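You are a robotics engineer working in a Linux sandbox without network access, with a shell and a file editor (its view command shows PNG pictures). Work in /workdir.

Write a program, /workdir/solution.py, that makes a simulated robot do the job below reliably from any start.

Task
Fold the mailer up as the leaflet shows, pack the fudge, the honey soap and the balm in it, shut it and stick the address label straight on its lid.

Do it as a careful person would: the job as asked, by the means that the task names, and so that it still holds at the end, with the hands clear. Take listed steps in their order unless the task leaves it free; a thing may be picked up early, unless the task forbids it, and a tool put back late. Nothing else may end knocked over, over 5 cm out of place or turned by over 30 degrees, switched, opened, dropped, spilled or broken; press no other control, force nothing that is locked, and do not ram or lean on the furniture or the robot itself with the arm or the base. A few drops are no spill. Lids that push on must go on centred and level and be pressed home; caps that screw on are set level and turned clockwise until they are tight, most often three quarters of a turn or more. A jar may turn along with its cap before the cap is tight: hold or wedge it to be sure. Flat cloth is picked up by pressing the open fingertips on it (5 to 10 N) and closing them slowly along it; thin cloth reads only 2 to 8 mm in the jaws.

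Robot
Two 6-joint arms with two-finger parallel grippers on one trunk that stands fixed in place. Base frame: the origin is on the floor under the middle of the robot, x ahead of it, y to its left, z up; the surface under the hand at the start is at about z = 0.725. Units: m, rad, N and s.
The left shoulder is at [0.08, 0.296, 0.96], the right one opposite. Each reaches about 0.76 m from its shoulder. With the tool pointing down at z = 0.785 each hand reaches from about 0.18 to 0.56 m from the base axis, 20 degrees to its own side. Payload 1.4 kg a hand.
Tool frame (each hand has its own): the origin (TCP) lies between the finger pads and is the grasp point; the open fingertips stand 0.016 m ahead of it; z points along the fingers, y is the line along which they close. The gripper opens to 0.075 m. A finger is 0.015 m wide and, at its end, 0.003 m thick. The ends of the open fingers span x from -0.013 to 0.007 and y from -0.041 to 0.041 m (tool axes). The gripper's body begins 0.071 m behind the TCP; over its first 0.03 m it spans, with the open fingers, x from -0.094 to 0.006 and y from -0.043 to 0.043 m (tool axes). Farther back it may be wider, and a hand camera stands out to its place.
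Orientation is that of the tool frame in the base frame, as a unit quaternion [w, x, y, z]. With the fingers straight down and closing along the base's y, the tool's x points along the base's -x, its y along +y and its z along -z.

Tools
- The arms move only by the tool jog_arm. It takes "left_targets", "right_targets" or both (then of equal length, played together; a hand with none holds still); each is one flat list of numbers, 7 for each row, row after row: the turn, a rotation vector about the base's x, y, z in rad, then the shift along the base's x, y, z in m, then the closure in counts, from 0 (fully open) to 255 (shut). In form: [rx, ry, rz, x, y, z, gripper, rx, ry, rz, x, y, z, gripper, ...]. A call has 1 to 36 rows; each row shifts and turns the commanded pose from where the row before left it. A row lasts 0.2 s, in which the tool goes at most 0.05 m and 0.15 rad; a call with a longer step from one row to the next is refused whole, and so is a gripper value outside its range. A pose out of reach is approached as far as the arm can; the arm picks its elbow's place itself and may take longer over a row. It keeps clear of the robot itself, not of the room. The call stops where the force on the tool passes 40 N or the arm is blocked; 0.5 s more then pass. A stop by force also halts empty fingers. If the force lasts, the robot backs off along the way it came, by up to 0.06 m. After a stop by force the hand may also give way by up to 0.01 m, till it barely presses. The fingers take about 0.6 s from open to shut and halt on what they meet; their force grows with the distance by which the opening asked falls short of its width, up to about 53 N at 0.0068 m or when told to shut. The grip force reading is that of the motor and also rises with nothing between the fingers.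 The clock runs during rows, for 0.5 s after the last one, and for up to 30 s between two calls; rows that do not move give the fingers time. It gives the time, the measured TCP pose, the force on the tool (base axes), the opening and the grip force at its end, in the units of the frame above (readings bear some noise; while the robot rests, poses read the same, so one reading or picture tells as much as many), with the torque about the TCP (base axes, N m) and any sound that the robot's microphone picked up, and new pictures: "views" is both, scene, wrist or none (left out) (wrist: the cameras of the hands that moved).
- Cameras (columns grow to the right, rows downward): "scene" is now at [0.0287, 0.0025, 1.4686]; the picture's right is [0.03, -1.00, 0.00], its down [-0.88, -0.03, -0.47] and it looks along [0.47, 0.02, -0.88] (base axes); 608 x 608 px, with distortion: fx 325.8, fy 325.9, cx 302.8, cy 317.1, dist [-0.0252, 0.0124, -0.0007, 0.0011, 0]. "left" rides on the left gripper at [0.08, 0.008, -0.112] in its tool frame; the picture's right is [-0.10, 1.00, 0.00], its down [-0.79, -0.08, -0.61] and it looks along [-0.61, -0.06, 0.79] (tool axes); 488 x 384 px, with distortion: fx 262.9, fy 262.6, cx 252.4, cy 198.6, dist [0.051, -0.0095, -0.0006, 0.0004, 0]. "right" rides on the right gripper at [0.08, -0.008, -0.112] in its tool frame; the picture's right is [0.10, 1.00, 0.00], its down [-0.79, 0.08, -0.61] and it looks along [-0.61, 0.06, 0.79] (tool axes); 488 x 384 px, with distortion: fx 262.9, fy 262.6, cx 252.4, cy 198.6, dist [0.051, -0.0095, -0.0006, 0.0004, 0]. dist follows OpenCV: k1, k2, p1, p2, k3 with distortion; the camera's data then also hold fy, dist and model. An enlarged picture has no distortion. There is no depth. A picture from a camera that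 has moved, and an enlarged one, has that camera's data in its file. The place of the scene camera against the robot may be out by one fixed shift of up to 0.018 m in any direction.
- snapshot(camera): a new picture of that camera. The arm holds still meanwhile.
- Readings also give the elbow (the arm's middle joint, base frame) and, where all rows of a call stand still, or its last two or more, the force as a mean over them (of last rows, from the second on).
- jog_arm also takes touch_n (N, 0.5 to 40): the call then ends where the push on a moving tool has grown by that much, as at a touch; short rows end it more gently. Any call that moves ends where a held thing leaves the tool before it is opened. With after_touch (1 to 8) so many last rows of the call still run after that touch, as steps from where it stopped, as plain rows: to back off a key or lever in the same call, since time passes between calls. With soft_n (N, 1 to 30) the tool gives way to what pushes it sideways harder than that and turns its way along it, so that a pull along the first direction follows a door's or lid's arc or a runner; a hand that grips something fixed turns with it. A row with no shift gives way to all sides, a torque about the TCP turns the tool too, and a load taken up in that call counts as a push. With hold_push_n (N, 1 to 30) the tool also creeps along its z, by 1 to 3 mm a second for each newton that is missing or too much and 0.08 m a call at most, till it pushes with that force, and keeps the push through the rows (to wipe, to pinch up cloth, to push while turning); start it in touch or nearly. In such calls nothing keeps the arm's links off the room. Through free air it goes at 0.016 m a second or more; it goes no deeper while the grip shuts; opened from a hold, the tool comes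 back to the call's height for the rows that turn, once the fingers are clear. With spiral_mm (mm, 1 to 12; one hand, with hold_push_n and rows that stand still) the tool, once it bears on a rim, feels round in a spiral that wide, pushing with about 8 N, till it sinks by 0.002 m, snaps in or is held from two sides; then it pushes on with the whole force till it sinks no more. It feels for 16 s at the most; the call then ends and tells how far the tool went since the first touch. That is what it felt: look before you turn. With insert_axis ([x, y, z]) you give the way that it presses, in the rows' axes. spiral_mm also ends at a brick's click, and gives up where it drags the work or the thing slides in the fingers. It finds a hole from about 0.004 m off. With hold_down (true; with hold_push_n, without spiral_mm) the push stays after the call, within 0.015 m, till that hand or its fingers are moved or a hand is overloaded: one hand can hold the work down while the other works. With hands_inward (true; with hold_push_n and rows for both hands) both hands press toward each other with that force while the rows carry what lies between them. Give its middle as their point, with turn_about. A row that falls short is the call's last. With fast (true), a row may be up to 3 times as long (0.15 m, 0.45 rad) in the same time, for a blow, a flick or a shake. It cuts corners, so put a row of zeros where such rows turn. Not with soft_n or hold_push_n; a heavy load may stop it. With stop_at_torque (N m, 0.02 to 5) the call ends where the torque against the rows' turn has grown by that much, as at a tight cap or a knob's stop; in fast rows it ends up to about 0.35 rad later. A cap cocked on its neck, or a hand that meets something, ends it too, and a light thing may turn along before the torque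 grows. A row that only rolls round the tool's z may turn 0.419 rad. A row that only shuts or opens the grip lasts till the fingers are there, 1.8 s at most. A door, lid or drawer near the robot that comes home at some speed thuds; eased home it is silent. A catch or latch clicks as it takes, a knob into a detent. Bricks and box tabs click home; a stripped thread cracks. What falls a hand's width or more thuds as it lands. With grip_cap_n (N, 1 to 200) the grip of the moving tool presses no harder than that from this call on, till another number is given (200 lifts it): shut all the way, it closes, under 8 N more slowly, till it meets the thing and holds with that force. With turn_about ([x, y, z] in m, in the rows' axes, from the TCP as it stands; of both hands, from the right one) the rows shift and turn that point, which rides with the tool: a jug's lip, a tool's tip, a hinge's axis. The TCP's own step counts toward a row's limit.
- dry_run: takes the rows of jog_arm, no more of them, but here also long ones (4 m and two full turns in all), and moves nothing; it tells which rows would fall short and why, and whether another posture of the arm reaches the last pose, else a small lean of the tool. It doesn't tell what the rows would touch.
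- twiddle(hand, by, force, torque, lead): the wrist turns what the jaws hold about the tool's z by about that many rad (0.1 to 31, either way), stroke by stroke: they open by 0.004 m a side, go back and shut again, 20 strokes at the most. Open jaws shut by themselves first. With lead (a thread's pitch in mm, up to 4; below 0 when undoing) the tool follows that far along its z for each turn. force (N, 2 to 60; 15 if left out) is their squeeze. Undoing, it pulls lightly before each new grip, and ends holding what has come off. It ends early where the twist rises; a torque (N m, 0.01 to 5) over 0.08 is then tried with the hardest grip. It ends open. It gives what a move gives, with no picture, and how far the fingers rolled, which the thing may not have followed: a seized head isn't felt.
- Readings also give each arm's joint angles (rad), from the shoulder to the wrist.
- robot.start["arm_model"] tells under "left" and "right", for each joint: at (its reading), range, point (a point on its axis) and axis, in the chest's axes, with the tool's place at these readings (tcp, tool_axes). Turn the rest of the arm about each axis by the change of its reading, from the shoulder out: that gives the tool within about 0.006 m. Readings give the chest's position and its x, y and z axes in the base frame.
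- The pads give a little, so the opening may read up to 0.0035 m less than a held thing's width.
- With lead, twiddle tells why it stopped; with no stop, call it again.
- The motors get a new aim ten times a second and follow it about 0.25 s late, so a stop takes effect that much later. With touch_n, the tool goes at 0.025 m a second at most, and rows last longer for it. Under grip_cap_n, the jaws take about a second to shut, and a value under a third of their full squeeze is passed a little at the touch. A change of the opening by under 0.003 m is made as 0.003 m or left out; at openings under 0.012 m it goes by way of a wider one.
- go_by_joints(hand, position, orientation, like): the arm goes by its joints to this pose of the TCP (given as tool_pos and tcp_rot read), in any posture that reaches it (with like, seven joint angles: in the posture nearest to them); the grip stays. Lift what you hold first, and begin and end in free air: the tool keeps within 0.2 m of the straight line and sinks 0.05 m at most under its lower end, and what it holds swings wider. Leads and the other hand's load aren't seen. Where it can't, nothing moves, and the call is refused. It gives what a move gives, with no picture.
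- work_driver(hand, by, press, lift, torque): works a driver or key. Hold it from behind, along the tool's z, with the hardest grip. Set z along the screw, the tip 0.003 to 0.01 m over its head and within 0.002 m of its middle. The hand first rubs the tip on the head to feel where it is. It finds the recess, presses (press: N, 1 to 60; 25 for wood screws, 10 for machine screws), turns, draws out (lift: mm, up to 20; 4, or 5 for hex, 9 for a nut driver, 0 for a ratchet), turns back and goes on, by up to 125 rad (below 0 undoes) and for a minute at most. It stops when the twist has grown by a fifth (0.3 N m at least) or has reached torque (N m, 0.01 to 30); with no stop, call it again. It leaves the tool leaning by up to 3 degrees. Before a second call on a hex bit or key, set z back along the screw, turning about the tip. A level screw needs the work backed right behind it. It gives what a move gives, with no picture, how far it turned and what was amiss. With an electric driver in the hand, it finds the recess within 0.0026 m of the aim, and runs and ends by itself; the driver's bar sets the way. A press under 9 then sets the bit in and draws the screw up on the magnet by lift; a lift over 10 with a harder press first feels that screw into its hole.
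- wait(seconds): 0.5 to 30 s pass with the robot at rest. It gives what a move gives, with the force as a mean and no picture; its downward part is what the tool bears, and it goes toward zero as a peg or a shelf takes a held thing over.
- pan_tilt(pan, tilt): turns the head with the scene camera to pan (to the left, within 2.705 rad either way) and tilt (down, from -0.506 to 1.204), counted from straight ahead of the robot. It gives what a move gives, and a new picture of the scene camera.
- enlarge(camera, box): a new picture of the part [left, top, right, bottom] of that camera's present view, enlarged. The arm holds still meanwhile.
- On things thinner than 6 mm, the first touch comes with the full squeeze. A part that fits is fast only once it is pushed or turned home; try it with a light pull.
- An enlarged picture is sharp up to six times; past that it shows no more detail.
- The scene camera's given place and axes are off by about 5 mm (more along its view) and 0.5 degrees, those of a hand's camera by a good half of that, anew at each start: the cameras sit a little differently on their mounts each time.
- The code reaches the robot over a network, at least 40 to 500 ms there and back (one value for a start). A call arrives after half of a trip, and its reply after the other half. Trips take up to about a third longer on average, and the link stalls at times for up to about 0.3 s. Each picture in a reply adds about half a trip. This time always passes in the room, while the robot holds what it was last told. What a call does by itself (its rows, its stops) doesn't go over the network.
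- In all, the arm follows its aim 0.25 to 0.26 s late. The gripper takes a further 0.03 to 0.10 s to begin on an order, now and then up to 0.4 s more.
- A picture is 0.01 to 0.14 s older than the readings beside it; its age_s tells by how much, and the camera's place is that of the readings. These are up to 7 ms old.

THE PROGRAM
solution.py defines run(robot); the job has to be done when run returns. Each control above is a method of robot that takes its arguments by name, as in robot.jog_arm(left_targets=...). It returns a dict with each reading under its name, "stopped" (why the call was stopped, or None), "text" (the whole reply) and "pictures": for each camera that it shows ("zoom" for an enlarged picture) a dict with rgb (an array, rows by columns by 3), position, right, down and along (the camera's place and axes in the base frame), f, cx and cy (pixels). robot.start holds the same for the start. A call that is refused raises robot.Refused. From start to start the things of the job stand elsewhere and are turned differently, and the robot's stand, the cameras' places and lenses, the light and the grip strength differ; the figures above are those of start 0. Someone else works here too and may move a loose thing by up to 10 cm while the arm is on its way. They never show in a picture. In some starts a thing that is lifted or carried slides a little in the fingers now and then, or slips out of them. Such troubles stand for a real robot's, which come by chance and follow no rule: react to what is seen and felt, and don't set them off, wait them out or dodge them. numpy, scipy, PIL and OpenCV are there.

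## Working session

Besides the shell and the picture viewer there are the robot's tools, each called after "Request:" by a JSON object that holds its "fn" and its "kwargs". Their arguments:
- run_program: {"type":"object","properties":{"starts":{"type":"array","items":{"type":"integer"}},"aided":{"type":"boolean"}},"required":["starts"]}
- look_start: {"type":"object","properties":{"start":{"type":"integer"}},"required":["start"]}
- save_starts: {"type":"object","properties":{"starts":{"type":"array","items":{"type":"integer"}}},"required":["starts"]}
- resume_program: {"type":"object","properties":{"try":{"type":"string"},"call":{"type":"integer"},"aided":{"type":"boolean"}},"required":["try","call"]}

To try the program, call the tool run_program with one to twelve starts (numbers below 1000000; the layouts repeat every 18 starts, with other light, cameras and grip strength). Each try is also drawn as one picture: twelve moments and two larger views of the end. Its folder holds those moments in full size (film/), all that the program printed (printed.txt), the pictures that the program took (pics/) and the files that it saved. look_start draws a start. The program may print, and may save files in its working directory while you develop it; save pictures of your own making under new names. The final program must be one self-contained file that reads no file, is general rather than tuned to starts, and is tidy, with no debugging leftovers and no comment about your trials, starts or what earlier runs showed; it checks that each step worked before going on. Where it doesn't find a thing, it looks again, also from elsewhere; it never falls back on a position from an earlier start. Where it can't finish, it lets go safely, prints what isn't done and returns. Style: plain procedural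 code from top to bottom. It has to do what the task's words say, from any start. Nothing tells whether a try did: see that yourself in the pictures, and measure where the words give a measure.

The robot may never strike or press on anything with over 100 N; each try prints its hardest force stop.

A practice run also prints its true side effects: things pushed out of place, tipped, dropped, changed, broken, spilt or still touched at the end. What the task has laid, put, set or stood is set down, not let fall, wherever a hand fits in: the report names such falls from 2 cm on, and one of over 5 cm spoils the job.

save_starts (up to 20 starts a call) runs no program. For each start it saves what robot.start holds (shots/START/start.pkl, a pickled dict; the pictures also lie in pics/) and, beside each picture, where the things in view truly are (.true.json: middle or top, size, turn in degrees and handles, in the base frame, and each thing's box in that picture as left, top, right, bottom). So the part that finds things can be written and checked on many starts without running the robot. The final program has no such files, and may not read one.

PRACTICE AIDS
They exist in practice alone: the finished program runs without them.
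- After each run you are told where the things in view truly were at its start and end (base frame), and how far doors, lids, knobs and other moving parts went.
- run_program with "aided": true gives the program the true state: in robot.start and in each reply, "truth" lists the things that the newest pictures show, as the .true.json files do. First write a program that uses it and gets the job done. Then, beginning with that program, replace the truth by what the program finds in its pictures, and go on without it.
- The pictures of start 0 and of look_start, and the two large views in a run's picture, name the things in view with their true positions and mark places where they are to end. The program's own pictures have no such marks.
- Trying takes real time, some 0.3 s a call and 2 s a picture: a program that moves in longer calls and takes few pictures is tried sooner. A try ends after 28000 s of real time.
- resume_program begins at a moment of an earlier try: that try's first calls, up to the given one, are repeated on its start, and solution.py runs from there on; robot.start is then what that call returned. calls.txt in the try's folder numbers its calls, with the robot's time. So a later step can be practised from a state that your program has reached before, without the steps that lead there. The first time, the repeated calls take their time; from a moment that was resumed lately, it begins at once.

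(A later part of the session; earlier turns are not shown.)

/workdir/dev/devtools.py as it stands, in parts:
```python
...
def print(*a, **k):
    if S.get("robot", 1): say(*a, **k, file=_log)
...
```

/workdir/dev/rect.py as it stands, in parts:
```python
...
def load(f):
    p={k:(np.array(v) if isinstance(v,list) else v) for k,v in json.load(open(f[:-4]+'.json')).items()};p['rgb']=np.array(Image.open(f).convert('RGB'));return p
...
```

```bash
cd /workdir && for s in 1 2 4; do echo == $s; awk '/MARK rears/{f=1} f' runs/099_start$s/log.txt | cut -c1-210 | head -75 | tail -52; done
```

```text
== 1
cpu 0.9 MARK rears call 277 t 484.4
   look 0.0001 False
   handle R [-57.6 -38.3  26.9] aim[-61.2 -48.6  19.6] F[ 0.9 -0.4  8.1] w2.2 T 283  box[393, 59, 726],-89,0 B=64 F=90 Lfe=-8 L=-22 Rbe=86 Rfe=86
  SEEN  [396.5  49.8] 2.0 lw=33 b=66 l=-24 f=92 rfe=88 rbe=92
   ear L [-28.4  56.4  30.6] aim[-34.   56.4  32. ] F[-0.7  0.7  1.6] w0.0 T 293  box[393, 59, 726],-89,0 B=64 F=90 Lbe=-9 Lfe=151 Rbe=86 Rfe=86
   detour left (0, 70, 0) (0.5,) 23 20
   ear L [49.5 56.1 39. ] aim[51.  58.3 37.9] F[-1.4  1.9  2.2] w0.0 T 304  box[393, 59, 726],-89,0 B=63 F=90 Lbe=151 Lfe=87 Lw=33 Rbe=86 Rfe=86
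   tilted R [-57.8 -53.2  48. ] aim[-57.6 -53.9  46.8] F[0.6 0.2 3.1] w2.2 T 312  box[393, 52, 763],-89,23 B=82 F=90 Lbe=87 Rbe=86 Rfe=86 Ro=23
   under L [-15.7 178.3 111.1] aim[-15.  179.  114.7] F[-1.2 -0.6 -2.9] w0.0 T 314  box[393, 52, 763],-89,23 B=82 F=90 Lfe=87 Lo=1 Rbe=86 Rfe=86 Ro=23
   lowered L [-14.5 157.6  88.2] aim[-15.  157.6  93.2] F[-1.2 -0.9  1.1] w0.0 R [-57.5 -38.1  27.2] aim[-61.8 -49.9  18.1] F[-0.1 -3.4 10.6] w2.2 T 317  box[393, 59, 727],-89,0 F=90 Lbe=87 Lfe=87 Li=4 Lw=33 Lo
   look 0.0012 False
   raised L [-14.2 132.3 109.1] aim[-14.5 131.5 113. ] F[ 2.7  3.1 -2.5] w0.0 R [-58.4 -35.7  27.2] aim[-62.8 -47.4  18.1] F[ 0.8 -2.   9.5] w2.2 T 320  box[393, 59, 727],-89,0 F=90 Lbe=87 Lfe=88 Li=4 Lw=33 Lo=
  SEEN  [397.1  47.9] 2.6 lw=33 b=82 l=-24 f=92 rfe=88 rbe=93 lfe=88 lbe=90 lo=69 lt=4 li=6
   (88, 20, 16) L [-13.3  84.1  71.2] aim[-14.4  83.1  74.5] F[ 1.9  6.6 -0.3] w74.2 T 321  box[393, 59, 726],-89,0 F=90 Lbe=90 Lfe=91 Li=13 Lw=33 Lo=90 Lt=21 Rbe=86 Rfe=86 Ro=9
   (91, 42, 20) L [-0.  72.9 63.2] aim[ 3.3 68.7 68.9] F[ 1.6  5.  -1.5] w68.8 T 322  box[394, 58, 726],-90,0 F=89 Lbe=91 Lfe=92 Li=12 Lw=33 Lo=90 Lt=56 Rbe=86 Rfe=86 Ro=9
   (91, 55, 38) L [16.7 67.1 50.9] aim[21.6 61.3 57. ] F[0.4 0.4 0.5] w63.8 T 323  box[396, 56, 726],-91,0 B=82 F=89 Lbe=91 Lfe=90 Li=34 Lw=33 Lo=90 Lt=63 Rfe=86 Ro=9
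   (91, 68, 50) L [30.4 68.1 39.5] aim[32.9 62.6 43.4] F[-1.8  2.2  3.8] w51.7 T 324  box[398, 55, 726],-92,0 B=82 F=89 Lbe=91 Lfe=90 Li=55 Lw=33 Lo=90 Lt=67 Rfe=86 Ro=9
   (91, 78, 66) L [34.3 73.1 29.5] aim[35.6 70.2 30.3] F[-4.6  2.9  4.8] w36.0 T 325  box[398, 55, 726],-92,0 B=82 F=89 Lbe=90 Lfe=90 Li=79 Lo=90 Lt=69 Rbe=86 Rfe=86 Ro=9
   (91, 77, 86) L [35.7 80.9 24.1] aim[34.5 80.1 22.9] F[-2.5  3.1  3.6] w22.5 T 326  box[398, 55, 726],-92,0 B=83 F=89 Lbe=90 Lfe=91 Li=96 Lo=90 Lt=70 Rbe=86 Rfe=86 Ro=9
   (90, 72, 102) L [33.  88.3 24. ] aim[29.8 87.  20.4] F[0.6 1.2 3.8] w13.8 T 327  box[397, 55, 726],-91,0 B=82 F=89 Lbe=90 Lfe=90 Li=111 Lo=90 Lt=68 Rbe=86 Rfe=86 Ro=9
   look 0.0063 False
   ('squeezed', 10) L [29.8 90.2 24.9] aim[27.8 93.  23.7] F[-0.6  1.7  1.7] w11.2 T 334  box[400, 49, 727],-90,0 B=82 F=86 Lbe=90 Lfe=90 Li=112 Lw=33 Lo=90 Lt=68 L=-22 Rbe=86
   1 L [30.  87.8 24.7] aim[27.3 91.2 20.6] F[-1.4  2.1  6. ] w11.2 T 336  box[402, 47, 727],-90,0 B=82 F=86 Lbe=90 Lfe=90 Li=112 Lw=33 Lo=90 Lt=68 L=-22 Rbe=86
   2 L [34.3 84.1 24.9] aim[24.8 92.2 16.2] F[-2.2  2.  11.1] w9.5 T 337  box[406, 43, 727],-89,0 B=82 F=86 Lbe=90 Lfe=90 Li=111 Lw=33 Lo=90 Lt=69 L=-22 Rbe=86
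   3 L [34.6 85.  24.2] aim[22.2 93.3 11.9] F[-5.1  2.2 20.7] w9.5 T 338  box[406, 42, 727],-89,0 B=82 F=86 Lbe=90 Lfe=90 Li=110 Lw=33 Lo=90 Lt=70 L=-22 Rbe=86
   4 L [34.6 84.5 23.4] aim[19.7 94.4  7.7] F[-7.1  3.  27.9] w9.7 T 339  box[406, 42, 727],-89,0 B=82 F=86 Lbe=90 Lfe=90 Li=110 Lw=33 Lo=90 Lt=70 L=-22 Rbe=86
   5 L [34.4 85.5 21. ] aim[17.1 95.5  3.4] F[-8.   2.9 32.2] w9.7 T 340  box[406, 42, 727],-90,0 B=83 F=86 Lbe=90 Lfe=90 Li=109 Lw=33 Lo=90 Lt=71 L=-22 Rbe=86
   detour left (0, -70, 60) (0.25,) 26 21
   look 0.8145 False
   look 0.3982 True
  SEEN  [577.3  81. ] 48.6 lw=31 b=88 l=-26 f=88 rfe=88 rbe=95 lfe=88 lbe=90 lo=90 lt=90 li=90
T 347  box[266, 413, 947],-87,61 B=82 F=85 Lbe=89 Lfe=89 Li=93 Lw=32 Lo=88 Lt=54 L=-22 Rbe=85 Rfe=86
clicks 0
FAILED lside the left tabs did not click home
T 348  box[266, 413, 947],-87,61 B=82 F=85 Lbe=89 Lfe=89 Li=93 Lw=32 Lo=88 Lt=54 L=-22 Rbe=85 Rfe=86
   look 0.3284 False
   look 0.0 True
FAILED lside the right hand cannot reach [687.  78. 830.]
T 353  box[266, 413, 947],-87,61 B=82 F=85 Lbe=89 Lfe=89 Li=93 Lw=32 Lo=88 Lt=54 L=-22 Rbe=85 Rfe=86
== 2
   handle R [-58.3 -37.6  25.4] aim[-65.1 -48.   17.9] F[ 0.3 -0.3 10.6] w2.1 T 320  box[401, 59, 726],-84,0 B=65 F=90 L=-24 Rbe=85 Rfe=85
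  SEEN  [396.4  56.2] 7.1 lw=26 b=66 l=-27 f=92 rfe=88 rbe=89
   ear L [-29.1  57.7  30.9] aim[-32.3  54.7  31.4] F[1.  0.6 0.5] w0.0 T 330  box[401, 59, 726],-84,0 B=65 F=90 Lbe=-9 Lfe=149 Rbe=85 Rfe=85
   detour left (0, 70, 0) (0.5,) 17 14
   ear L [49.9 55.3 38.2] aim[52.3 53.8 38.5] F[-2.   1.6  1.3] w0.0 T 341  box[401, 59, 726],-84,0 B=61 F=90 Lbe=152 Lfe=86 Lw=24 Rbe=85 Rfe=85
   tilted R [-57.8 -52.6  47. ] aim[-58.3 -52.7  45.8] F[ 0.8 -1.6  7.4] w2.1 T 349  box[402, 50, 764],-85,24 B=81 F=90 Lbe=88 Rbe=85 Rfe=85 Ro=24
   under L [-16.4 181.2 111. ] aim[-15.  179.  114.7] F[ 0.1 -1.  -1.2] w0.0 T 351  box[401, 51, 764],-84,24 B=80 F=90 Lfe=86 Rbe=85 Rfe=85 Ro=24
   lowered L [-16.5 160.4  89.6] aim[-15.  157.6  93.2] F[-0.4  1.2  1.1] w0.0 R [-57.1 -37.9  25.5] aim[-64.4 -49.2  16.4] F[ 0.7 -1.6 11.8] w2.1 T 354  box[402, 59, 727],-84,0 B=79 F=90 Lbe=88 Lfe=86 Li=4 Lo=
   look 0.0022 False
   raised L [-14.4 128.7 109.3] aim[-14.3 125.9 113.5] F[ 2.4  2.3 -2. ] w0.0 R [-57.9 -36.7  25.6] aim[-65.7 -48.2  16.4] F[ 1.3 -0.3 10.7] w2.1 T 357  box[402, 59, 726],-84,0 F=90 Lbe=88 Lfe=88 Li=4 Lw=24 Lo=
  SEEN  [397.4  55.8] 7.6 lw=25 b=81 l=-28 f=93 rfe=88 rbe=91 lfe=88 lbe=91 lo=70 lt=4 li=7
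   (88, 20, 16) L [-13.3  82.9  80.7] aim[-11.7  80.2  80.2] F[0.9 5.3 2.1] w74.2 T 358  box[402, 59, 726],-84,0 F=90 Lbe=90 Lfe=90 Li=12 Lw=24 Lo=90 Lt=14 Rbe=85 Rfe=85 Ro=9
   (91, 42, 20) L [ 3.5 70.3 65.9] aim[ 7.4 68.1 67.6] F[ 1.4  2.8 -0.1] w68.7 T 359  box[403, 58, 726],-85,0 F=90 Lbe=92 Lfe=92 Li=17 Lw=24 Lo=90 Lt=47 Rbe=85 Rfe=85 Ro=9
   (91, 55, 38) L [16.8 66.7 52. ] aim[21.9 64.6 53.9] F[-0.8  2.1  0.3] w63.1 T 360  box[404, 57, 726],-85,0 B=80 F=90 Lbe=96 Lfe=90 Li=23 Lo=90 Lt=71 Rbe=85 Rfe=85 Ro=9
   (91, 68, 50) L [29.4 68.5 40.3] aim[32.7 67.2 40.3] F[-1.3  0.5  3.7] w52.6 T 361  box[405, 57, 726],-86,0 B=80 F=90 Lbe=96 Lfe=90 Li=45 Lw=24 Lo=90 Lt=73 Rfe=85 Ro=9
   (91, 78, 66) L [35.3 75.2 29.6] aim[36.  74.7 27.6] F[-2.   1.   3.9] w35.2 T 362  box[405, 57, 726],-86,0 B=80 F=90 Lbe=92 Lfe=90 Li=78 Lo=90 Lt=69 Rbe=85 Rfe=85 Ro=9
   (91, 77, 86) L [36.  81.4 25.7] aim[33.7 82.6 21. ] F[-2.3  2.   3.7] w23.4 T 363  box[405, 57, 726],-86,0 B=81 F=90 Lbe=91 Lfe=90 Li=97 Lo=90 Lt=68 Rbe=85 Rfe=85 Ro=9
   (90, 72, 102) L [34.8 85.7 24.9] aim[28.7 89.  17.1] F[0.5 0.6 4.4] w15.9 T 364  box[405, 57, 726],-86,0 B=81 F=90 Lbe=92 Lfe=90 Li=108 Lo=90 Lt=66 Rbe=85 Rfe=85 Ro=9
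   [SHORT] 367 right row 3 (row 3: the arm would meet the other arm; short by 0.026 m and 0.0 rad)
   look 0.006 False
   ('squeezed', 10) L [30.2 90.2 24.9] aim[29.9 91.  23.5] F[0.1 2.4 0.3] w11.2 T 372  box[404, 55, 727],-85,0 B=82 F=85 Lbe=90 Lfe=90 Li=113 Lw=24 Lo=90 Lt=67 L=-24 Rbe=85
   1 L [29.5 90.4 24.2] aim[28.  91.  20.7] F[-0.1  1.8  5.4] w10.9 T 374  box[404, 55, 727],-85,0 B=82 F=85 Lbe=90 Lfe=90 Li=113 Lw=24 Lo=90 Lt=67 L=-24 Rbe=85
   2 L [30.5 91.  23.6] aim[25.8 91.7 16.6] F[-1.9  1.  13.5] w10.9 T 375  box[404, 55, 727],-85,0 B=82 F=85 Lbe=90 Lfe=90 Li=110 Lw=24 Lo=90 Lt=70 L=-24 Rbe=85
   3 L [31.2 90.5 23.5] aim[23.6 92.5 12.4] F[-4.   3.2 18.8] w11.2 T 376  box[405, 54, 726],-85,0 B=82 F=85 Lbe=90 Lfe=90 Li=107 Lw=24 Lo=90 Lt=73 L=-24 Rbe=85
   4 L [34.7 86.  23.6] aim[21.4 93.2  8.3] F[-5.7  5.6 19. ] w9.6 T 377  box[408, 50, 726],-85,0 B=83 F=85 Lbe=90 Lfe=90 Li=106 Lw=24 Lo=90 Lt=74 L=-24 Rbe=85
   5 L [34.8 85.6 23.3] aim[19.1 94.   4.2] F[-8.   6.4 29.3] w9.6 T 378  box[408, 50, 726],-85,0 B=83 F=85 Lbe=90 Lfe=90 Li=106 Lw=24 Lo=90 Lt=74 L=-24 Rbe=85
   detour left (0, 0, 60) (0, 1) 19 17
   look 0.0012 False
  SEEN  [403.2  47.6] 6.2 lw=22 b=85 l=-27 f=88 rfe=88 rbe=94 lfe=88 lbe=91 lo=88 lt=89 li=90
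T 383  box[407, 52, 726],-86,0 Lbe=90 Lfe=90 Li=106 Lw=24 Lo=90 Lt=73
clicks 0
FAILED lside the left tabs did not click home
T 384  box[407, 52, 726],-86,0 Lbe=90 Lfe=90 Li=106 Lw=24 Lo=90 Lt=73
   look 0.0016 False
   look 0.0024 False
   handle R [-57.1 -42.5  26.1] aim[-63.1 -52.5  17.8] F[-2.5 -1.2  9.8] w2.1 T 393  box[408, 56, 726],-85,0 B=83 F=90 Lfe=90 Li=107 Lt=72 Rbe=85 Rfe=85 Ro=9
  SEEN  [403.8  53.2] 6.4 lw=26 b=84 l=-26 f=92 rfe=88 rbe=93 lfe=88 lbe=92 lo=90 lt=84 li=90
   ear L [-13.9  67.9  22.9] aim[-50.2  32.6  51.4] F[ 5.6 22.   3.4] w0.0 T 403  box[407, 34, 726],-88,0 F=92 Lbe=91 Lfe=92 Li=67 Lo=90 Lt=42 Rbe=85 Rfe=85 Ro=8
   detour left (0, 70, 0) (0.5,) 26 22
   ear L [35.4 63.4 27.1] aim[31.1 30.1 54.6] F[-1.7 13.9 -2.7] w0.0 T 414  box[441, 30, 727],-93,1 F=86 Lbe=94 Lfe=105 Li=66 Lo=91 Lt=41 Rbe=85 Rfe=85 Ro=9 Rt=1
   detour left (0, 70, 0) (0.5,) 22 22
   tilted R [-49.8 -57.9  46.7] aim[-57.1 -57.4  44.4] F[ 1.9 -0.7  4.4] w2.1 T 422  box[418, 49, 770],-84,28 B=76 F=87 Lbe=88 Lo=52 Lt=41 Rbe=85 Rfe=85 Ro=28 Rt=1
   under L [-17.4 180.1 111.5] aim[-15.  179.  114.7] F[ 1.1  0.4 -2.5] w0.0 T 424  box[417, 49, 770],-84,28 B=76 F=87 Lfe=86 Lo=52 Lt=41 Rbe=85 Rfe=85 Ro=28 Rt=1
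   lowered L [-17.3 159.   93.3] aim[-15.  157.6  93.2] F[0.7 0.6 0.4] w0.0 R [-54.1 -42.9  27.4] aim[-63.3 -54.   17.1] F[-0.5  0.3 15. ] w2.1 T 427  box[411, 60, 733],-85,4 F=89 Lbe=88 Lfe=86 Li=66 Lo=52 Lt=4
   look 0.0136 False
   raised L [-25.8 126.2 107.7] aim[-23.  125.5 110.3] F[ 2.2  3.  -3.8] w0.0 R [-58.9 -45.7  27.4] aim[-67.9 -57.   17.1] F[ 0.8  0.5 14.3] w2.1 T 430  box[412, 60, 733],-85,4 F=89 Lbe=88 Lfe=86 Li=66 Lo=52 Lt
  SEEN  [410.   54.7] 4.6 lw=19 b=76 l=-27 f=95 rfe=88 rbe=89 lfe=88 lbe=88 lo=70 lt=9 li=9
   (88, 20, 16) L [-18.2  78.6 102.6] aim[-7.7 82.2 77.8] F[-1.5  4.6 14.7] w73.2 T 431  box[413, 54, 726],-85,0 F=88 Lbe=136 Lfe=88 Li=41 Lw=24 Lo=76 Lt=68 Rbe=85 Rfe=85 Ro=12
   (91, 42, 20) L [-12.2  50.5  91.6] aim[15.4 86.7 49.3] F[-7.7  5.6 27.5] w67.9 T 432  box[416, 52, 726],-86,0 F=88 Lbe=153 Lfe=90 Li=37 Lw=24 Lo=90 Lt=67 Rbe=85 Rfe=85 Ro=12
   [stop] 433 stopped in row 3 (left hand): the force on the tool passed its limit at 47 N (the readings are from after the stop); the commanded pose is now the mea
FAILED lside stopped in row 3 (left hand): the force on the tool passed its limit at 47 N (the readings are from after the stop); the commanded pose is now the measured one
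T 434  box[429, 46, 727],-88,0 F=86 Lbe=92 Lfe=94 Li=44 Lw=24 Lo=91 Lt=57 Rbe=85 Rfe=85 Ro=12
== 4
   1 L [32.5 86.9 23.6] aim[30.6 87.8 20.7] F[-1.4  2.2  4.2] w9.9 T 339  box[412, 61, 727],-81,0 B=82 F=84 Lbe=90 Lfe=90 Li=119 Lw=28 Lo=90 Lt=61 L=-24 Rbe=85
   2 L [32.6 85.7 22.8] aim[28.4 88.8 16.6] F[-5.   3.  14.9] w9.9 T 340  box[412, 61, 726],-82,0 B=82 F=84 Lbe=90 Lfe=90 Li=115 Lw=28 Lo=90 Lt=65 L=-24 Rbe=85
   3 L [33.7 85.9 22.9] aim[26.2 89.8 12.5] F[-4.2  3.7 16.7] w9.9 T 341  box[412, 61, 727],-82,0 B=82 F=84 Lbe=90 Lfe=90 Li=113 Lw=28 Lo=90 Lt=67 L=-24 Rbe=85
   4 L [35.2 86.5 22.1] aim[23.9 90.8  8.4] F[-9.1  2.3 24.3] w10.4 T 342  box[412, 60, 726],-82,0 B=82 F=84 Lbe=90 Lfe=90 Li=110 Lw=28 Lo=90 Lt=70 L=-24 Rbe=85
   5 L [36.8 85.7 22.4] aim[21.7 91.8  4.4] F[-8.1  2.9 24.6] w10.6 T 343  box[413, 60, 726],-82,0 B=83 F=84 Lbe=90 Lfe=90 Li=108 Lw=28 Lo=90 Lt=72 L=-24 Rbe=85
   6 L [38.1 85.6 22.1] aim[19.4 92.9  0.4] F[-9.9  1.8 28.1] w10.8 T 344  box[414, 60, 726],-82,0 B=83 F=84 Lbe=90 Lfe=90 Li=104 Lw=28 Lo=90 Lt=76 L=-24 Rbe=85
   [note] 345 heard: click, click
   7 L [37.3 86.8 18.7] aim[17.1 93.9 -3.6] F[-10.2   4.   30.4] w10.8 T 345  box[415, 60, 726],-82,0 B=83 F=84 Lbe=90 Lfe=90 Li=101 Lw=28 Lo=90 Lt=80 L=-24 Rbe=85
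   detour left (0, 0, 60) (0, 1) 19 16
   look 0.005 False
  SEEN  [425.5  72.3] 5.8 lw=26 b=89 l=-26 f=88 rfe=88 rbe=96 lfe=88 lbe=91 lo=87 lt=89 li=90
T 350  box[411, 66, 726],-84,0 Lbe=90 Lfe=90 Li=100 Lw=28 Lo=90 Lt=79
clicks 2
cpu 2.7 MARK lside call 350 t 648.1
   look 0.0054 False
   wall L [-20.4  95.5  34.7] aim[-22.6  97.4  28.8] F[ 1.5 -2.1 12.6] w8.9 T 356  box[414, 60, 727],-83,0 B=88 F=88 Lbe=90 Lfe=90 Li=101 Lw=28 Lo=90 Lt=79 L=-24 Rfe=86
  SEEN  [428.1  66.8] 7.4 lw=26 b=91 l=-28 f=88 rfe=88 rbe=96
   tilted L [-20.6 109.4  33.3] aim[-20.4 109.4  30.7] F[0.2 0.4 3.7] w8.9 T 357  box[413, 69, 765],-82,24 B=88 F=88 Lbe=90 Lfe=90 Li=101 Lw=28 Lo=90 Lt=79 L=-24 Rfe=86
   under R [ -15.4 -179.3  112.1] aim[ -15.  -179.   114.7] F[ 1.   0.1 -1.2] w0.0 T 359  box[413, 69, 765],-82,25 F=88 Lbe=90 Lfe=90 Li=101 Lw=28 Lo=90 Lt=79 Ro=8
   lowered R [ -14.2 -159.2   90. ] aim[ -15.  -157.6   93.2] F[-0.5 -0.3  0.4] w0.0 L [-21.2  96.2  34.7] aim[-21.7  98.2  30.5] F[-3.3  2.1 11.3] w8.9 T 362  box[413, 61, 730],-83,2 F=88 Lbe=90 Lfe=90 Li=101 
   look 0.0001 False
   raised R [ -16.5 -132.5  110.7] aim[ -16.8 -131.1  113. ] F[ 4.3 -2.5 -3. ] w0.0 L [-22.6  91.3  34.7] aim[-23.1  93.3  30.5] F[-1.8  1.1  9.3] w8.9 T 365  box[413, 61, 730],-83,2 F=88 Lbe=90 Lfe=90 Li=101 L
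  SEEN  [428.3  71.5] 7.0 lw=26 b=88 l=-24 f=90 rfe=88 rbe=94 ro=67 rt=6 ri=5
   (88, 20, 16) R [-12.1 -82.4  79.9] aim[-10.6 -81.9  76.4] F[ 1.3 -3.4  1.3] w73.7 T 366  box[413, 61, 728],-83,1 Lbe=90 Lfe=90 Li=101 Lo=90 Lt=79 Rbe=90 Rfe=90 Ri=13 Ro=90 Rt=15
   (91, 42, 20) R [  6.4 -70.3  66.1] aim[  7.4 -71.   64.3] F[ 3.  -0.6  0.1] w69.9 T 367  box[415, 65, 726],-82,0 Lbe=90 Lfe=90 Li=101 Lo=90 Lt=79 Rbe=90 Rfe=90 Ri=11 Ro=90 Rt=52
   (91, 55, 38) R [ 17.  -67.4  49.8] aim[ 18.8 -69.   50.2] F[ 2.5  0.9 -1.2] w63.1 T 368  box[416, 65, 726],-81,0 Lbe=90 Lfe=90 Li=101 Lo=90 Lt=79 Rbe=90 Rfe=90 Ri=10 Ro=90 Rt=84
   (91, 68, 50) R [ 29.9 -71.3  40.4] aim[ 29.6 -71.6  39. ] F[-2.1 -1.3  2.8] w52.8 T 369  box[416, 66, 726],-81,0 Lbe=90 Lfe=90 Li=101 Lo=90 Lt=79 Rbe=90 Rfe=90 Ri=18 Ro=90 Rt=99
   (91, 78, 66) R [ 34.9 -73.9  30.6] aim[ 32.7 -76.6  26.5] F[-2.1 -2.   2.8] w37.2 T 370  box[417, 66, 726],-81,0 Lbe=90 Lfe=90 Li=101 Lo=90 Lt=79 Rbe=90 Rfe=90 Ri=42 Ro=90 Rt=99
   (91, 77, 86) R [ 37.9 -80.8  26.4] aim[ 30.8 -85.8  19.1] F[-6.6 -3.4  9.7] w25.3 T 371  box[417, 66, 726],-81,0 Lbe=90 Lfe=90 Li=101 Lo=90 Lt=79 Rbe=90 Rfe=90 Ri=61 Ro=90 Rt=98
   (90, 72, 102) R [ 37.9 -81.6  26.7] aim[ 24.  -92.9  14.6] F[-4.4 -4.3  8.2] w17.9 T 372  box[418, 67, 726],-80,0 Lbe=90 Lfe=90 Li=101 Lo=90 Lt=79 Rbe=90 Rfe=90 Ri=94 Ro=90 Rt=76
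   look 0.0138 False
   ('squeezed', 10) R [ 34.7 -83.6  30.2] aim[ 32.  -86.7  27.1] F[0.4 0.  1.3] w9.1 T 379  box[421, 75, 727],-82,0 B=88 F=88 Li=101 L=-24 Rbe=90 Rfe=90 Ri=111 Ro=90 Rt=69
   1 R [ 35.5 -83.   28.6] aim[ 32.9 -83.8  25. ] F[-1.9 -1.5  2.8] w8.7 T 381  box[421, 77, 727],-82,0 B=88 F=88 Li=101 L=-24 Rbe=90 Rfe=90 Ri=112 Ro=90 Rt=68
   2 R [ 36.9 -80.8  28.4] aim[ 30.1 -84.9  20.1] F[-3.2 -2.3  7.7] w8.6 T 382  box[423, 79, 726],-82,0 B=88 F=88 Li=101 L=-24 Rbe=90 Rfe=90 Ri=112 Ro=90 Rt=68
   3 R [ 37.8 -80.7  27.6] aim[ 27.4 -86.1  15.1] F[-2.2 -1.  11.4] w8.6 T 383  box[425, 80, 726],-82,0 B=88 F=88 Li=101 L=-24 Rbe=90 Rfe=90 Ri=112 Ro=90 Rt=68
   4 R [ 39.8 -80.9  26.8] aim[ 24.6 -87.3  10.2] F[-3.5 -1.7 12.9] w8.6 T 384  box[426, 80, 726],-82,0 B=88 F=88 Li=101 L=-24 Rbe=90 Rfe=90 Ri=112 Ro=90 Rt=68
   5 R [ 39.8 -81.   26.3] aim[ 21.7 -88.5   5.4] F[-4.6 -2.  15.5] w8.6 T 385  box[426, 81, 726],-82,0 B=88 F=88 Li=101 L=-24 Rbe=90 Rfe=90 Ri=112 Ro=90 Rt=68
   6 R [ 42.  -79.9  25.2] aim[ 18.9 -89.7   0.5] F[-5.6 -2.8 14.9] w8.6 T 386  box[429, 82, 726],-83,0 B=88 F=88 Li=101 L=-24 Rbe=90 Rfe=90 Ri=112 Ro=90 Rt=68
   7 R [ 43.  -80.2  24.6] aim[ 16.  -90.9  -4.2] F[-6.  -3.1 16.2] w8.6 T 387  box[430, 83, 727],-83,0 B=88 F=88 Li=101 L=-24 Rbe=90 Rfe=90 Ri=112 Ro=90 Rt=68
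   8 R [ 43.5 -80.3  24.5] aim[ 16.  -90.9  -6.3] F[-8.1 -2.5 20.5] w8.6 T 388  box[431, 83, 726],-83,0 B=88 F=88 Li=101 L=-24 Rbe=90 Rfe=90 Ri=112 Ro=90 Rt=68
   9 R [ 44.7 -80.   24. ] aim[ 16.  -90.9  -8.3] F[-10.9  -3.4  26.2] w8.6 T 389  box[432, 84, 726],-83,0 B=88 F=88 Li=101 L=-24 Rbe=90 Rfe=90 Ri=111 Ro=90 Rt=69
   10 R [ 44.6 -80.1  23.4] aim[ 16.  -90.9 -10.3] F[-11.   -4.7  27.6] w8.6 T 390  box[432, 84, 726],-83,0 B=88 F=88 Li=101 L=-24 Rbe=90 Rfe=90 Ri=111 Ro=90 Rt=69
   11 R [ 43.9 -80.7  20.5] aim[ 16.  -90.9 -12.3] F[-10.4  -3.1  29. ] w8.6 T 391  box[432, 84, 726],-83,0 B=88 F=88 Li=101 L=-24 Rbe=90 Rfe=90 Ri=111 Ro=90 Rt=69
   detour right (0, -70, 120) (0.25,) 26 22
   look 0.0008 False
  SEEN  [446.8  89.1] 6.1 lw=22 b=90 l=-27 f=89 rfe=88 rbe=93 ro=93 rt=90 ri=90
T 396  box[432, 83, 726],-83,0 Lbe=90 Lfe=90 Li=101 Lw=26 Lo=90 Lt=78
clicks 0
FAILED rside the right tabs did not click home
T 397  box[432, 83, 726],-83,0 Lbe=90 Lfe=90 Li=101 Lw=26 Lo=90 Lt=78
   look 0.0 False
   look 0.0 False
```

```bash
cd /workdir && ls runs/099_start4 | head -40; cat runs/099_start4/printed.txt | cut -c1-250 | head -20; grep -h -B1 -A1 "heard: click" runs/0[6-9]*/log.txt | grep -v "^--" | sed -E 's/ (B|F|Lbe|Lfe|Rbe|Rfe|Lw|L)=-?[0-9]+//g' | cut -c1-170 | tail -60
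```

```text
calls.txt
failed_fudge0.png
failed_fudge1.png
failed_rside0.png
film
film.png
log.txt
look335.png
look377.png
look414.png
pics
printed.txt
solution.py
state_back.pkl
state_calibrate.pkl
state_front.pkl
state_lside.pkl
state_ready.pkl
state_rears.pkl
state_rside.pkl
state_second.pkl
state_topack.pkl
under.png
FAILED rside the right tabs did not click home
FAILED fudge the fudge is not seen in its place
FAILED fudge the left hand cannot reach [ 430.  330. 1130.]
   4 L [32.5 83.3 22.4] aim[22.5 89.4  9.3] F[-6.3  3.3 19.9] w10.1 T 333  box[402, 2, 726],-88,0 Li=105 Lo=90 Lt=75
   [note] 334 heard: click, click
   5 L [33.8 84.  22. ] aim[20.  90.8  5. ] F[-8.2  3.1 24.8] w10.3 T 334  box[403, 1, 726],-88,0 Li=101 Lo=90 Lt=80
   [stop] 369 stopped in row 13 (right hand): the held thing left the tool; the commanded pose is now the measured one
   [note] 369 heard: click, click
   look 0.0181 False
   5 L [34.7 83.1 23.3] aim[21.5 89.6  7.5] F[-6.5  2.6 21.2] w10.1 T 329  box[403, 7, 726],-89,0 Li=103 Lo=90 Lt=77
   [note] 330 heard: click, click
   6 L [36.5 82.8 23.3] aim[19.1 90.7  3.2] F[-9.7  3.4 25.3] w10.3 T 330  box[403, 7, 726],-89,0 Li=98 Lo=90 Lt=82
   3 R [ 35.  -83.1  27.8] aim[ 25.4 -86.8  16.7] F[-2.9 -0.2  6.4] w9.7 T 372  box[414, 21, 726],-89,0 Li=90 Ri=103 Ro=90 Rt=78
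   [note] 373 heard: click, click
   4 R [ 34.7 -83.4  26.2] aim[ 22.9 -87.9  12.3] F[-1.2 -1.7  9. ] w9.7 T 373  box[414, 21, 726],-89,0 Li=90 Ri=101 Ro=90 Rt=80
   6 L [38.1 85.6 22.1] aim[19.4 92.9  0.4] F[-9.9  1.8 28.1] w10.8 T 344  box[414, 60, 726],-82,0 Li=104 Lo=90 Lt=76
   [note] 345 heard: click, click
   7 L [37.3 86.8 18.7] aim[17.1 93.9 -3.6] F[-10.2   4.   30.4] w10.8 T 345  box[415, 60, 726],-82,0 Li=101 Lo=90 Lt=80
   8 R [ 38.6 -81.5  21.6] aim[ 14.8 -93.   -7.9] F[-9.1 -5.  26.4] w8.9 T 437  box[440, 99, 726],-82,0 Li=103 Ri=105 Ro=90 Rt=75
   [note] 438 heard: click, click
   9 R [ 38.8 -80.8  20.6] aim[ 14.8 -93.   -9.9] F[-9.3 -4.6 28. ] w9.1 T 438  box[441, 99, 726],-82,0 Li=103 Ri=101 Ro=90 Rt=80
```

```bash
cd /workdir && python - <<'E'
import json,glob
t=json.load(open(sorted(glob.glob('shots/0/**/*scene*.true.json',recursive=True))[0]))
for x in (t if isinstance(t,list) else t.get('things',t)):
    if 'mailer' in x['name']: print({k:v for k,v in x.items() if k not in('box',)})
E
ls runs/099_start4/pics | head -30
```

```text
{'name': 'mailer', 'centre': [0.406, -0.031, 0.726], 'size': [0.186, 0.113, 0.003], 'yaw': -90.0, 'tilt': 0, 'foot_top_z': [0.725, 0.728]}
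{'name': 'mailer inside', 'top': [0.41, -0.031, 0.728], 'size': [0.142, 0.086], 'yaw': -90.0}
{'name': 'mailer left inner wall', 'centre': [0.405, 0.164, 0.726], 'handles': [[0.405, 0.187, 0.726]], 'moves': 'turns', 'axis': [1.0, 0.0, 0.0], 'pivot': [0.405, 0.133, 0.726], 'now': 0.0, 'shut_open': [90.0, 0.0]}
{'name': 'mailer left wall top', 'centre': [0.405, 0.129, 0.726], 'moves': 'turns', 'axis': [1.0, 0.0, 0.0], 'pivot': [0.405, 0.126, 0.726], 'now': 0.0, 'shut_open': [90.0, 0.0]}
{'name': 'mailer left outer wall', 'centre': [0.406, 0.094, 0.726], 'moves': 'turns', 'axis': [1.0, 0.0, 0.0], 'pivot': [0.406, 0.063, 0.726], 'now': -0.0, 'shut_open': [90.0, 0.0]}
{'name': 'mailer left front ear', 'centre': [0.319, 0.084, 0.726], 'handles': [[0.323, 0.104, 0.726]], 'moves': 'turns', 'axis': [1.0, 0.0, 0.0], 'pivot': [0.317, 0.059, 0.726], 'now': -0.0, 'shut_open': [90.0, 0.0]}
{'name': 'mailer left back ear', 'centre': [0.492, 0.085, 0.726], 'handles': [[0.488, 0.104, 0.726]], 'moves': 'turns', 'axis': [1.0, 0.0, 0.0], 'pivot': [0.494, 0.06, 0.726], 'now': 0.0, 'shut_open': [90.0, 0.0]}
{'name': 'mailer left lid wing', 'centre': [0.58, 0.075, 0.726], 'handles': [[0.592, 0.098, 0.726]], 'moves': 'turns', 'axis': [1.0, 0.0, 0.0], 'pivot': [0.578, 0.052, 0.726], 'now': 0.0, 'shut_open': [90.0, 0.0]}
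{'name': 'mailer front wall', 'centre': [0.318, -0.031, 0.726], 'moves': 'turns', 'axis': [0.0, 1.0, 0.0], 'pivot': [0.349, -0.031, 0.726], 'now': 0.0, 'shut_open': [90.0, 0.0]}
{'name': 'mailer right inner wall', 'centre': [0.406, -0.225, 0.726], 'handles': [[0.406, -0.248, 0.726]], 'moves': 'turns', 'axis': [-1.0, 0.0, 0.0], 'pivot': [0.406, -0.194, 0.726], 'now': 0.0, 'shut_open': [90.0, 0.0]}
{'name': 'mailer back wall', 'centre': [0.494, -0.03, 0.726], 'moves': 'turns', 'axis': [0.0, -1.0, 0.0], 'pivot': [0.462, -0.03, 0.726], 'now': -0.0, 'shut_open': [90.0, 0.0]}
000_left.json
000_left.png
000_right.json
000_right.png
000_scene.json
000_scene.png
002_scene.json
002_scene.png
003_zoom.json
003_zoom.png
004_scene.json
004_scene.png
005_zoom.json
005_zoom.png
006_scene.json
006_scene.png
007_zoom.json
007_zoom.png
008_scene.json
008_scene.png
009_zoom.json
009_zoom.png
010_scene.json
010_scene.png
011_zoom.json
011_zoom.png
013_left.json
013_left.png
016_left.json
016_left.png
```

View /workdir/runs/099_start4/pics/003_zoom.png

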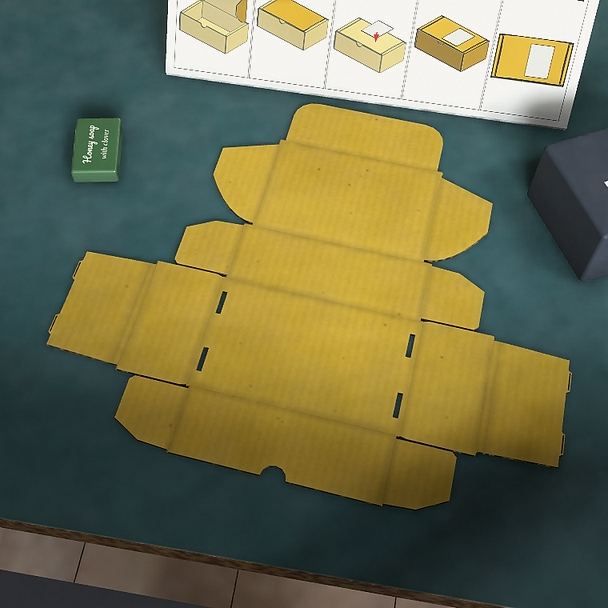

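```bash
cd /workdir && for r in 061_start0 077_start0 097_start0 097_start5; do echo == $r; grep -hE "click|squeezed|^ +\(9[01], (7[0-9]|68), |^ +[0-9]+ [LR] " runs/$r/log.txt | grep -E "click|[LR]t=" | sed -E 's/ (Lbe|Lfe|Rbe|Rfe|Lw|L)=-?[0-9]+//g; s/box\[[^]]*\],//' | cut -c1-170 | tail -26; done
```

```text
== 061_start0
== 077_start0
== 097_start0
   (91, 77, 86) L [36.9 80.6 25.8] aim[35.  78.8 24.9] F[-1.7  1.4  4.8] w22.8 T 318  -90,0 B=81 F=89 Li=94 Lo=90 Lt=71 Ro=9
   (90, 72, 102) L [35.5 85.8 26.5] aim[29.2 86.  20.8] F[0.1 4.6 3.7] w15.6 T 320  -90,0 B=82 F=90 Li=108 Lo=90 Lt=68 Ro=9
   ('squeezed', 10) L [31.5 86.1 26.4] aim[29.4 90.3 24.7] F[-1.1  1.9  2.6] w10.1 T 328  -88,0 B=82 F=86 Li=113 Lo=90 Lt=66
   1 L [32.  83.4 25.2] aim[29.7 85.2 22.3] F[-1.9  1.7  3.7] w9.9 T 330  -88,0 B=82 F=86 Li=115 Lo=90 Lt=65
   2 L [31.8 83.  24.1] aim[27.3 86.6 17.9] F[-2.2  2.1 11.5] w9.9 T 331  -88,0 B=82 F=86 Li=112 Lo=90 Lt=67
   3 L [32.7 83.3 23.6] aim[24.9 88.  13.6] F[-3.3  0.9 16.8] w10.1 T 332  -88,0 B=82 F=86 Li=109 Lo=90 Lt=71
   4 L [32.5 83.3 22.4] aim[22.5 89.4  9.3] F[-6.3  3.3 19.9] w10.1 T 333  -88,0 B=83 F=86 Li=105 Lo=90 Lt=75
   [note] 334 heard: click, click
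   5 L [33.8 84.  22. ] aim[20.  90.8  5. ] F[-8.2  3.1 24.8] w10.3 T 334  -88,0 B=83 F=86 Li=101 Lo=90 Lt=80
   6 L [35.3 82.7 21.7] aim[17.6 92.3  0.8] F[-9.9  3.8 25.4] w10.4 T 335  -89,0 B=84 F=86 Li=96 Lo=90 Lt=84
   7 L [35.1 84.  19.4] aim[15.1 93.7 -3.4] F[-9.6  2.4 28.9] w10.4 T 336  -89,0 B=84 F=86 Li=92 Lo=90 Lt=89
clicks 2
   (91, 68, 50) R [ 30.2 -69.6  41.1] aim[ 30.4 -70.5  40.4] F[-1.8 -0.4  1.5] w53.0 T 362  -88,0 Li=92 Lo=90 Lt=89 Ri=15 Ro=90 Rt=99
   (91, 78, 66) R [ 35.2 -73.4  31.6] aim[ 33.1 -77.3  27.6] F[-0.9 -0.5  3.6] w37.2 T 363  -88,0 Li=92 Lo=90 Lt=89 Ri=41 Ro=90 Rt=99
   (91, 77, 86) R [ 37.1 -80.2  27.2] aim[ 30.9 -87.   19.2] F[-6.2 -3.1 10.4] w25.1 T 364  -88,0 Li=92 Lo=90 Lt=89 Ri=60 Ro=90 Rt=99
   (90, 72, 102) R [ 36.4 -82.1  26.8] aim[ 24.8 -94.6  14.1] F[-2.4 -1.8 11.9] w18.1 T 365  -87,0 Li=92 Lo=90 Lt=89 Ri=92 Ro=90 Rt=76
   [note] 369 heard: click, click
   ('squeezed', 10) R [ 27.9 -89.9  22. ] aim[ 26.6 -91.8  20.6] F[-0.5 -0.6  2.2] w11.2 T 374  -90,0 B=89 F=89 Li=92 Ri=98 Ro=90 Rt=82
   1 R [ 27.7 -86.3  20.8] aim[ 26.  -88.   18.2] F[-1.2 -1.8  4.4] w10.3 T 376  -89,0 B=89 F=89 Li=92 Ri=98 Ro=90 Rt=82
   2 R [ 27.9 -86.2  20.3] aim[ 23.6 -89.1  13.9] F[-2.2 -1.3 10.9] w10.3 T 377  -89,0 B=89 F=89 Li=92 Ri=98 Ro=90 Rt=82
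   3 R [ 29.  -87.   19.5] aim[ 21.2 -90.3   9.5] F[-4.4 -3.9 14.6] w10.4 T 378  -89,0 B=89 F=89 Li=92 Ri=95 Ro=90 Rt=86
   4 R [ 29.4 -86.8  18.4] aim[ 18.7 -91.4   5.2] F[-4.6 -3.7 18.9] w10.4 T 379  -89,0 B=89 F=89 Li=92 Ri=87 Ro=90 Rt=93
   5 R [ 30.4 -87.2  17.5] aim[ 16.2 -92.6   1. ] F[-8.3 -4.3 26.2] w11.0 T 380  -89,0 B=89 F=89 Li=92 Ri=86 Ro=90 Rt=94
   6 R [ 31.1 -87.3  16.2] aim[ 13.7 -93.7  -3.3] F[-8.8 -3.5 31. ] w11.2 T 381  -88,0 B=89 F=89 Li=92 Ri=86 Ro=90 Rt=94
clicks 0
FAILED rside the right tabs did not click home
== 097_start5
   ('squeezed', 10) L [32.4 85.1 28.9] aim[30.3 90.5 26.5] F[-0.9  1.9  1.9] w9.5 T 323  -89,1 B=82 F=89 Li=114 Lo=90 Lt=65
   1 L [32.4 83.5 27.2] aim[31.  85.7 24.9] F[-0.8  1.4  2.7] w9.7 T 325  -89,0 B=82 F=89 Li=114 Lo=90 Lt=66
   2 L [33.  81.9 26.8] aim[28.6 86.6 20.5] F[-1.1  1.9  6.8] w9.7 T 326  -89,0 B=82 F=89 Li=114 Lo=90 Lt=66
   3 L [34.1 82.4 25.6] aim[26.3 87.6 16.1] F[-3.6  3.1 10.8] w9.7 T 327  -89,0 B=82 F=89 Li=112 Lo=90 Lt=68
   4 L [34.3 82.3 24.6] aim[23.9 88.6 11.8] F[-4.7  3.7 14.2] w9.9 T 328  -89,0 B=82 F=89 Li=109 Lo=90 Lt=72
   5 L [34.7 83.1 23.3] aim[21.5 89.6  7.5] F[-6.5  2.6 21.2] w10.1 T 329  -89,0 B=83 F=89 Li=103 Lo=90 Lt=77
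   [note] 330 heard: click, click
   6 L [36.5 82.8 23.3] aim[19.1 90.7  3.2] F[-9.7  3.4 25.3] w10.3 T 330  -89,0 B=84 F=89 Li=98 Lo=90 Lt=82
   7 L [37.6 82.7 23. ] aim[16.6 91.7 -1. ] F[-9.1  4.4 27. ] w10.3 T 331  -89,0 B=84 F=89 Li=93 Lo=90 Lt=88
   8 L [36.9 83.4 20.7] aim[16.6 91.7 -3. ] F[-10.9   3.7  30. ] w10.3 T 332  -90,0 B=84 F=89 Li=91 Lo=90 Lt=90
clicks 2
   (91, 68, 50) R [ 28.9 -69.   40.3] aim[ 28.9 -72.5  37.6] F[-2.7 -1.   3.9] w52.7 T 357  -88,0 Li=90 Lo=90 Lt=90 Ri=16 Ro=90 Rt=99
   (91, 78, 66) R [ 35.8 -74.   29.8] aim[ 32.8 -80.1  25.9] F[0.3 0.7 3.8] w37.4 T 358  -88,0 Li=90 Lo=90 Lt=90 Ri=44 Ro=90 Rt=99
   (91, 77, 86) R [ 36.7 -81.1  27.2] aim[ 29.9 -89.2  19.6] F[-4.2 -1.5  8.4] w25.2 T 359  -88,0 Li=90 Lo=90 Lt=90 Ri=60 Ro=90 Rt=99
   (90, 72, 102) R [ 37.2 -83.9  27.7] aim[ 24.3 -96.   14.5] F[-4.3 -3.5 10.1] w16.6 T 360  -88,0 Li=90 Lo=90 Lt=90 Ri=100 Ro=90 Rt=72
   ('squeezed', 10) R [ 32.1 -85.3  29.9] aim[ 30.3 -88.3  27.9] F[0.2 0.8 0.5] w9.7 T 368  -89,0 B=88 F=89 Li=90 Ri=111 Ro=90 Rt=69
   1 R [ 32.7 -82.3  29.8] aim[ 30.3 -84.7  25.7] F[-1.3 -1.5  4. ] w9.5 T 370  -89,0 B=88 F=89 Li=90 Ri=111 Ro=90 Rt=69
   2 R [ 33.5 -83.4  28.7] aim[ 27.8 -85.7  21.2] F[-1.5 -0.3  6.9] w9.5 T 371  -89,0 B=88 F=89 Li=90 Ri=108 Ro=90 Rt=72
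   3 R [ 35.  -83.1  27.8] aim[ 25.4 -86.8  16.7] F[-2.9 -0.2  6.4] w9.7 T 372  -89,0 B=88 F=89 Li=90 Ri=103 Ro=90 Rt=78
   [note] 373 heard: click, click
   4 R [ 34.7 -83.4  26.2] aim[ 22.9 -87.9  12.3] F[-1.2 -1.7  9. ] w9.7 T 373  -89,0 B=89 F=89 Li=90 Ri=101 Ro=90 Rt=80
   5 R [ 35.  -82.5  24.2] aim[ 20.5 -89.1   7.8] F[-2.9 -1.6 12.1] w9.7 T 374  -89,0 B=89 F=89 Li=90 Ri=101 Ro=90 Rt=80
   6 R [ 34.8 -82.8  23.4] aim[ 17.9 -90.2   3.4] F[-2.8 -1.  19. ] w9.7 T 375  -89,0 B=89 F=89 Li=90 Ri=98 Ro=90 Rt=82
   7 R [ 35.5 -83.7  22.1] aim[ 15.4 -91.3  -0.9] F[-5.5 -1.5 21.6] w9.9 T 376  -89,0 B=89 F=89 Li=90 Ri=89 Ro=90 Rt=92
   8 R [ 35.9 -84.   21.9] aim[ 15.4 -91.3  -2.9] F[-8.7 -2.6 28.8] w9.9 T 377  -89,0 B=89 F=89 Li=90 Ri=89 Ro=90 Rt=92
clicks 2grep: runs/061_start0/log.txt: No such file or directory
grep: runs/077_start0/log.txt: No such file or directory
```

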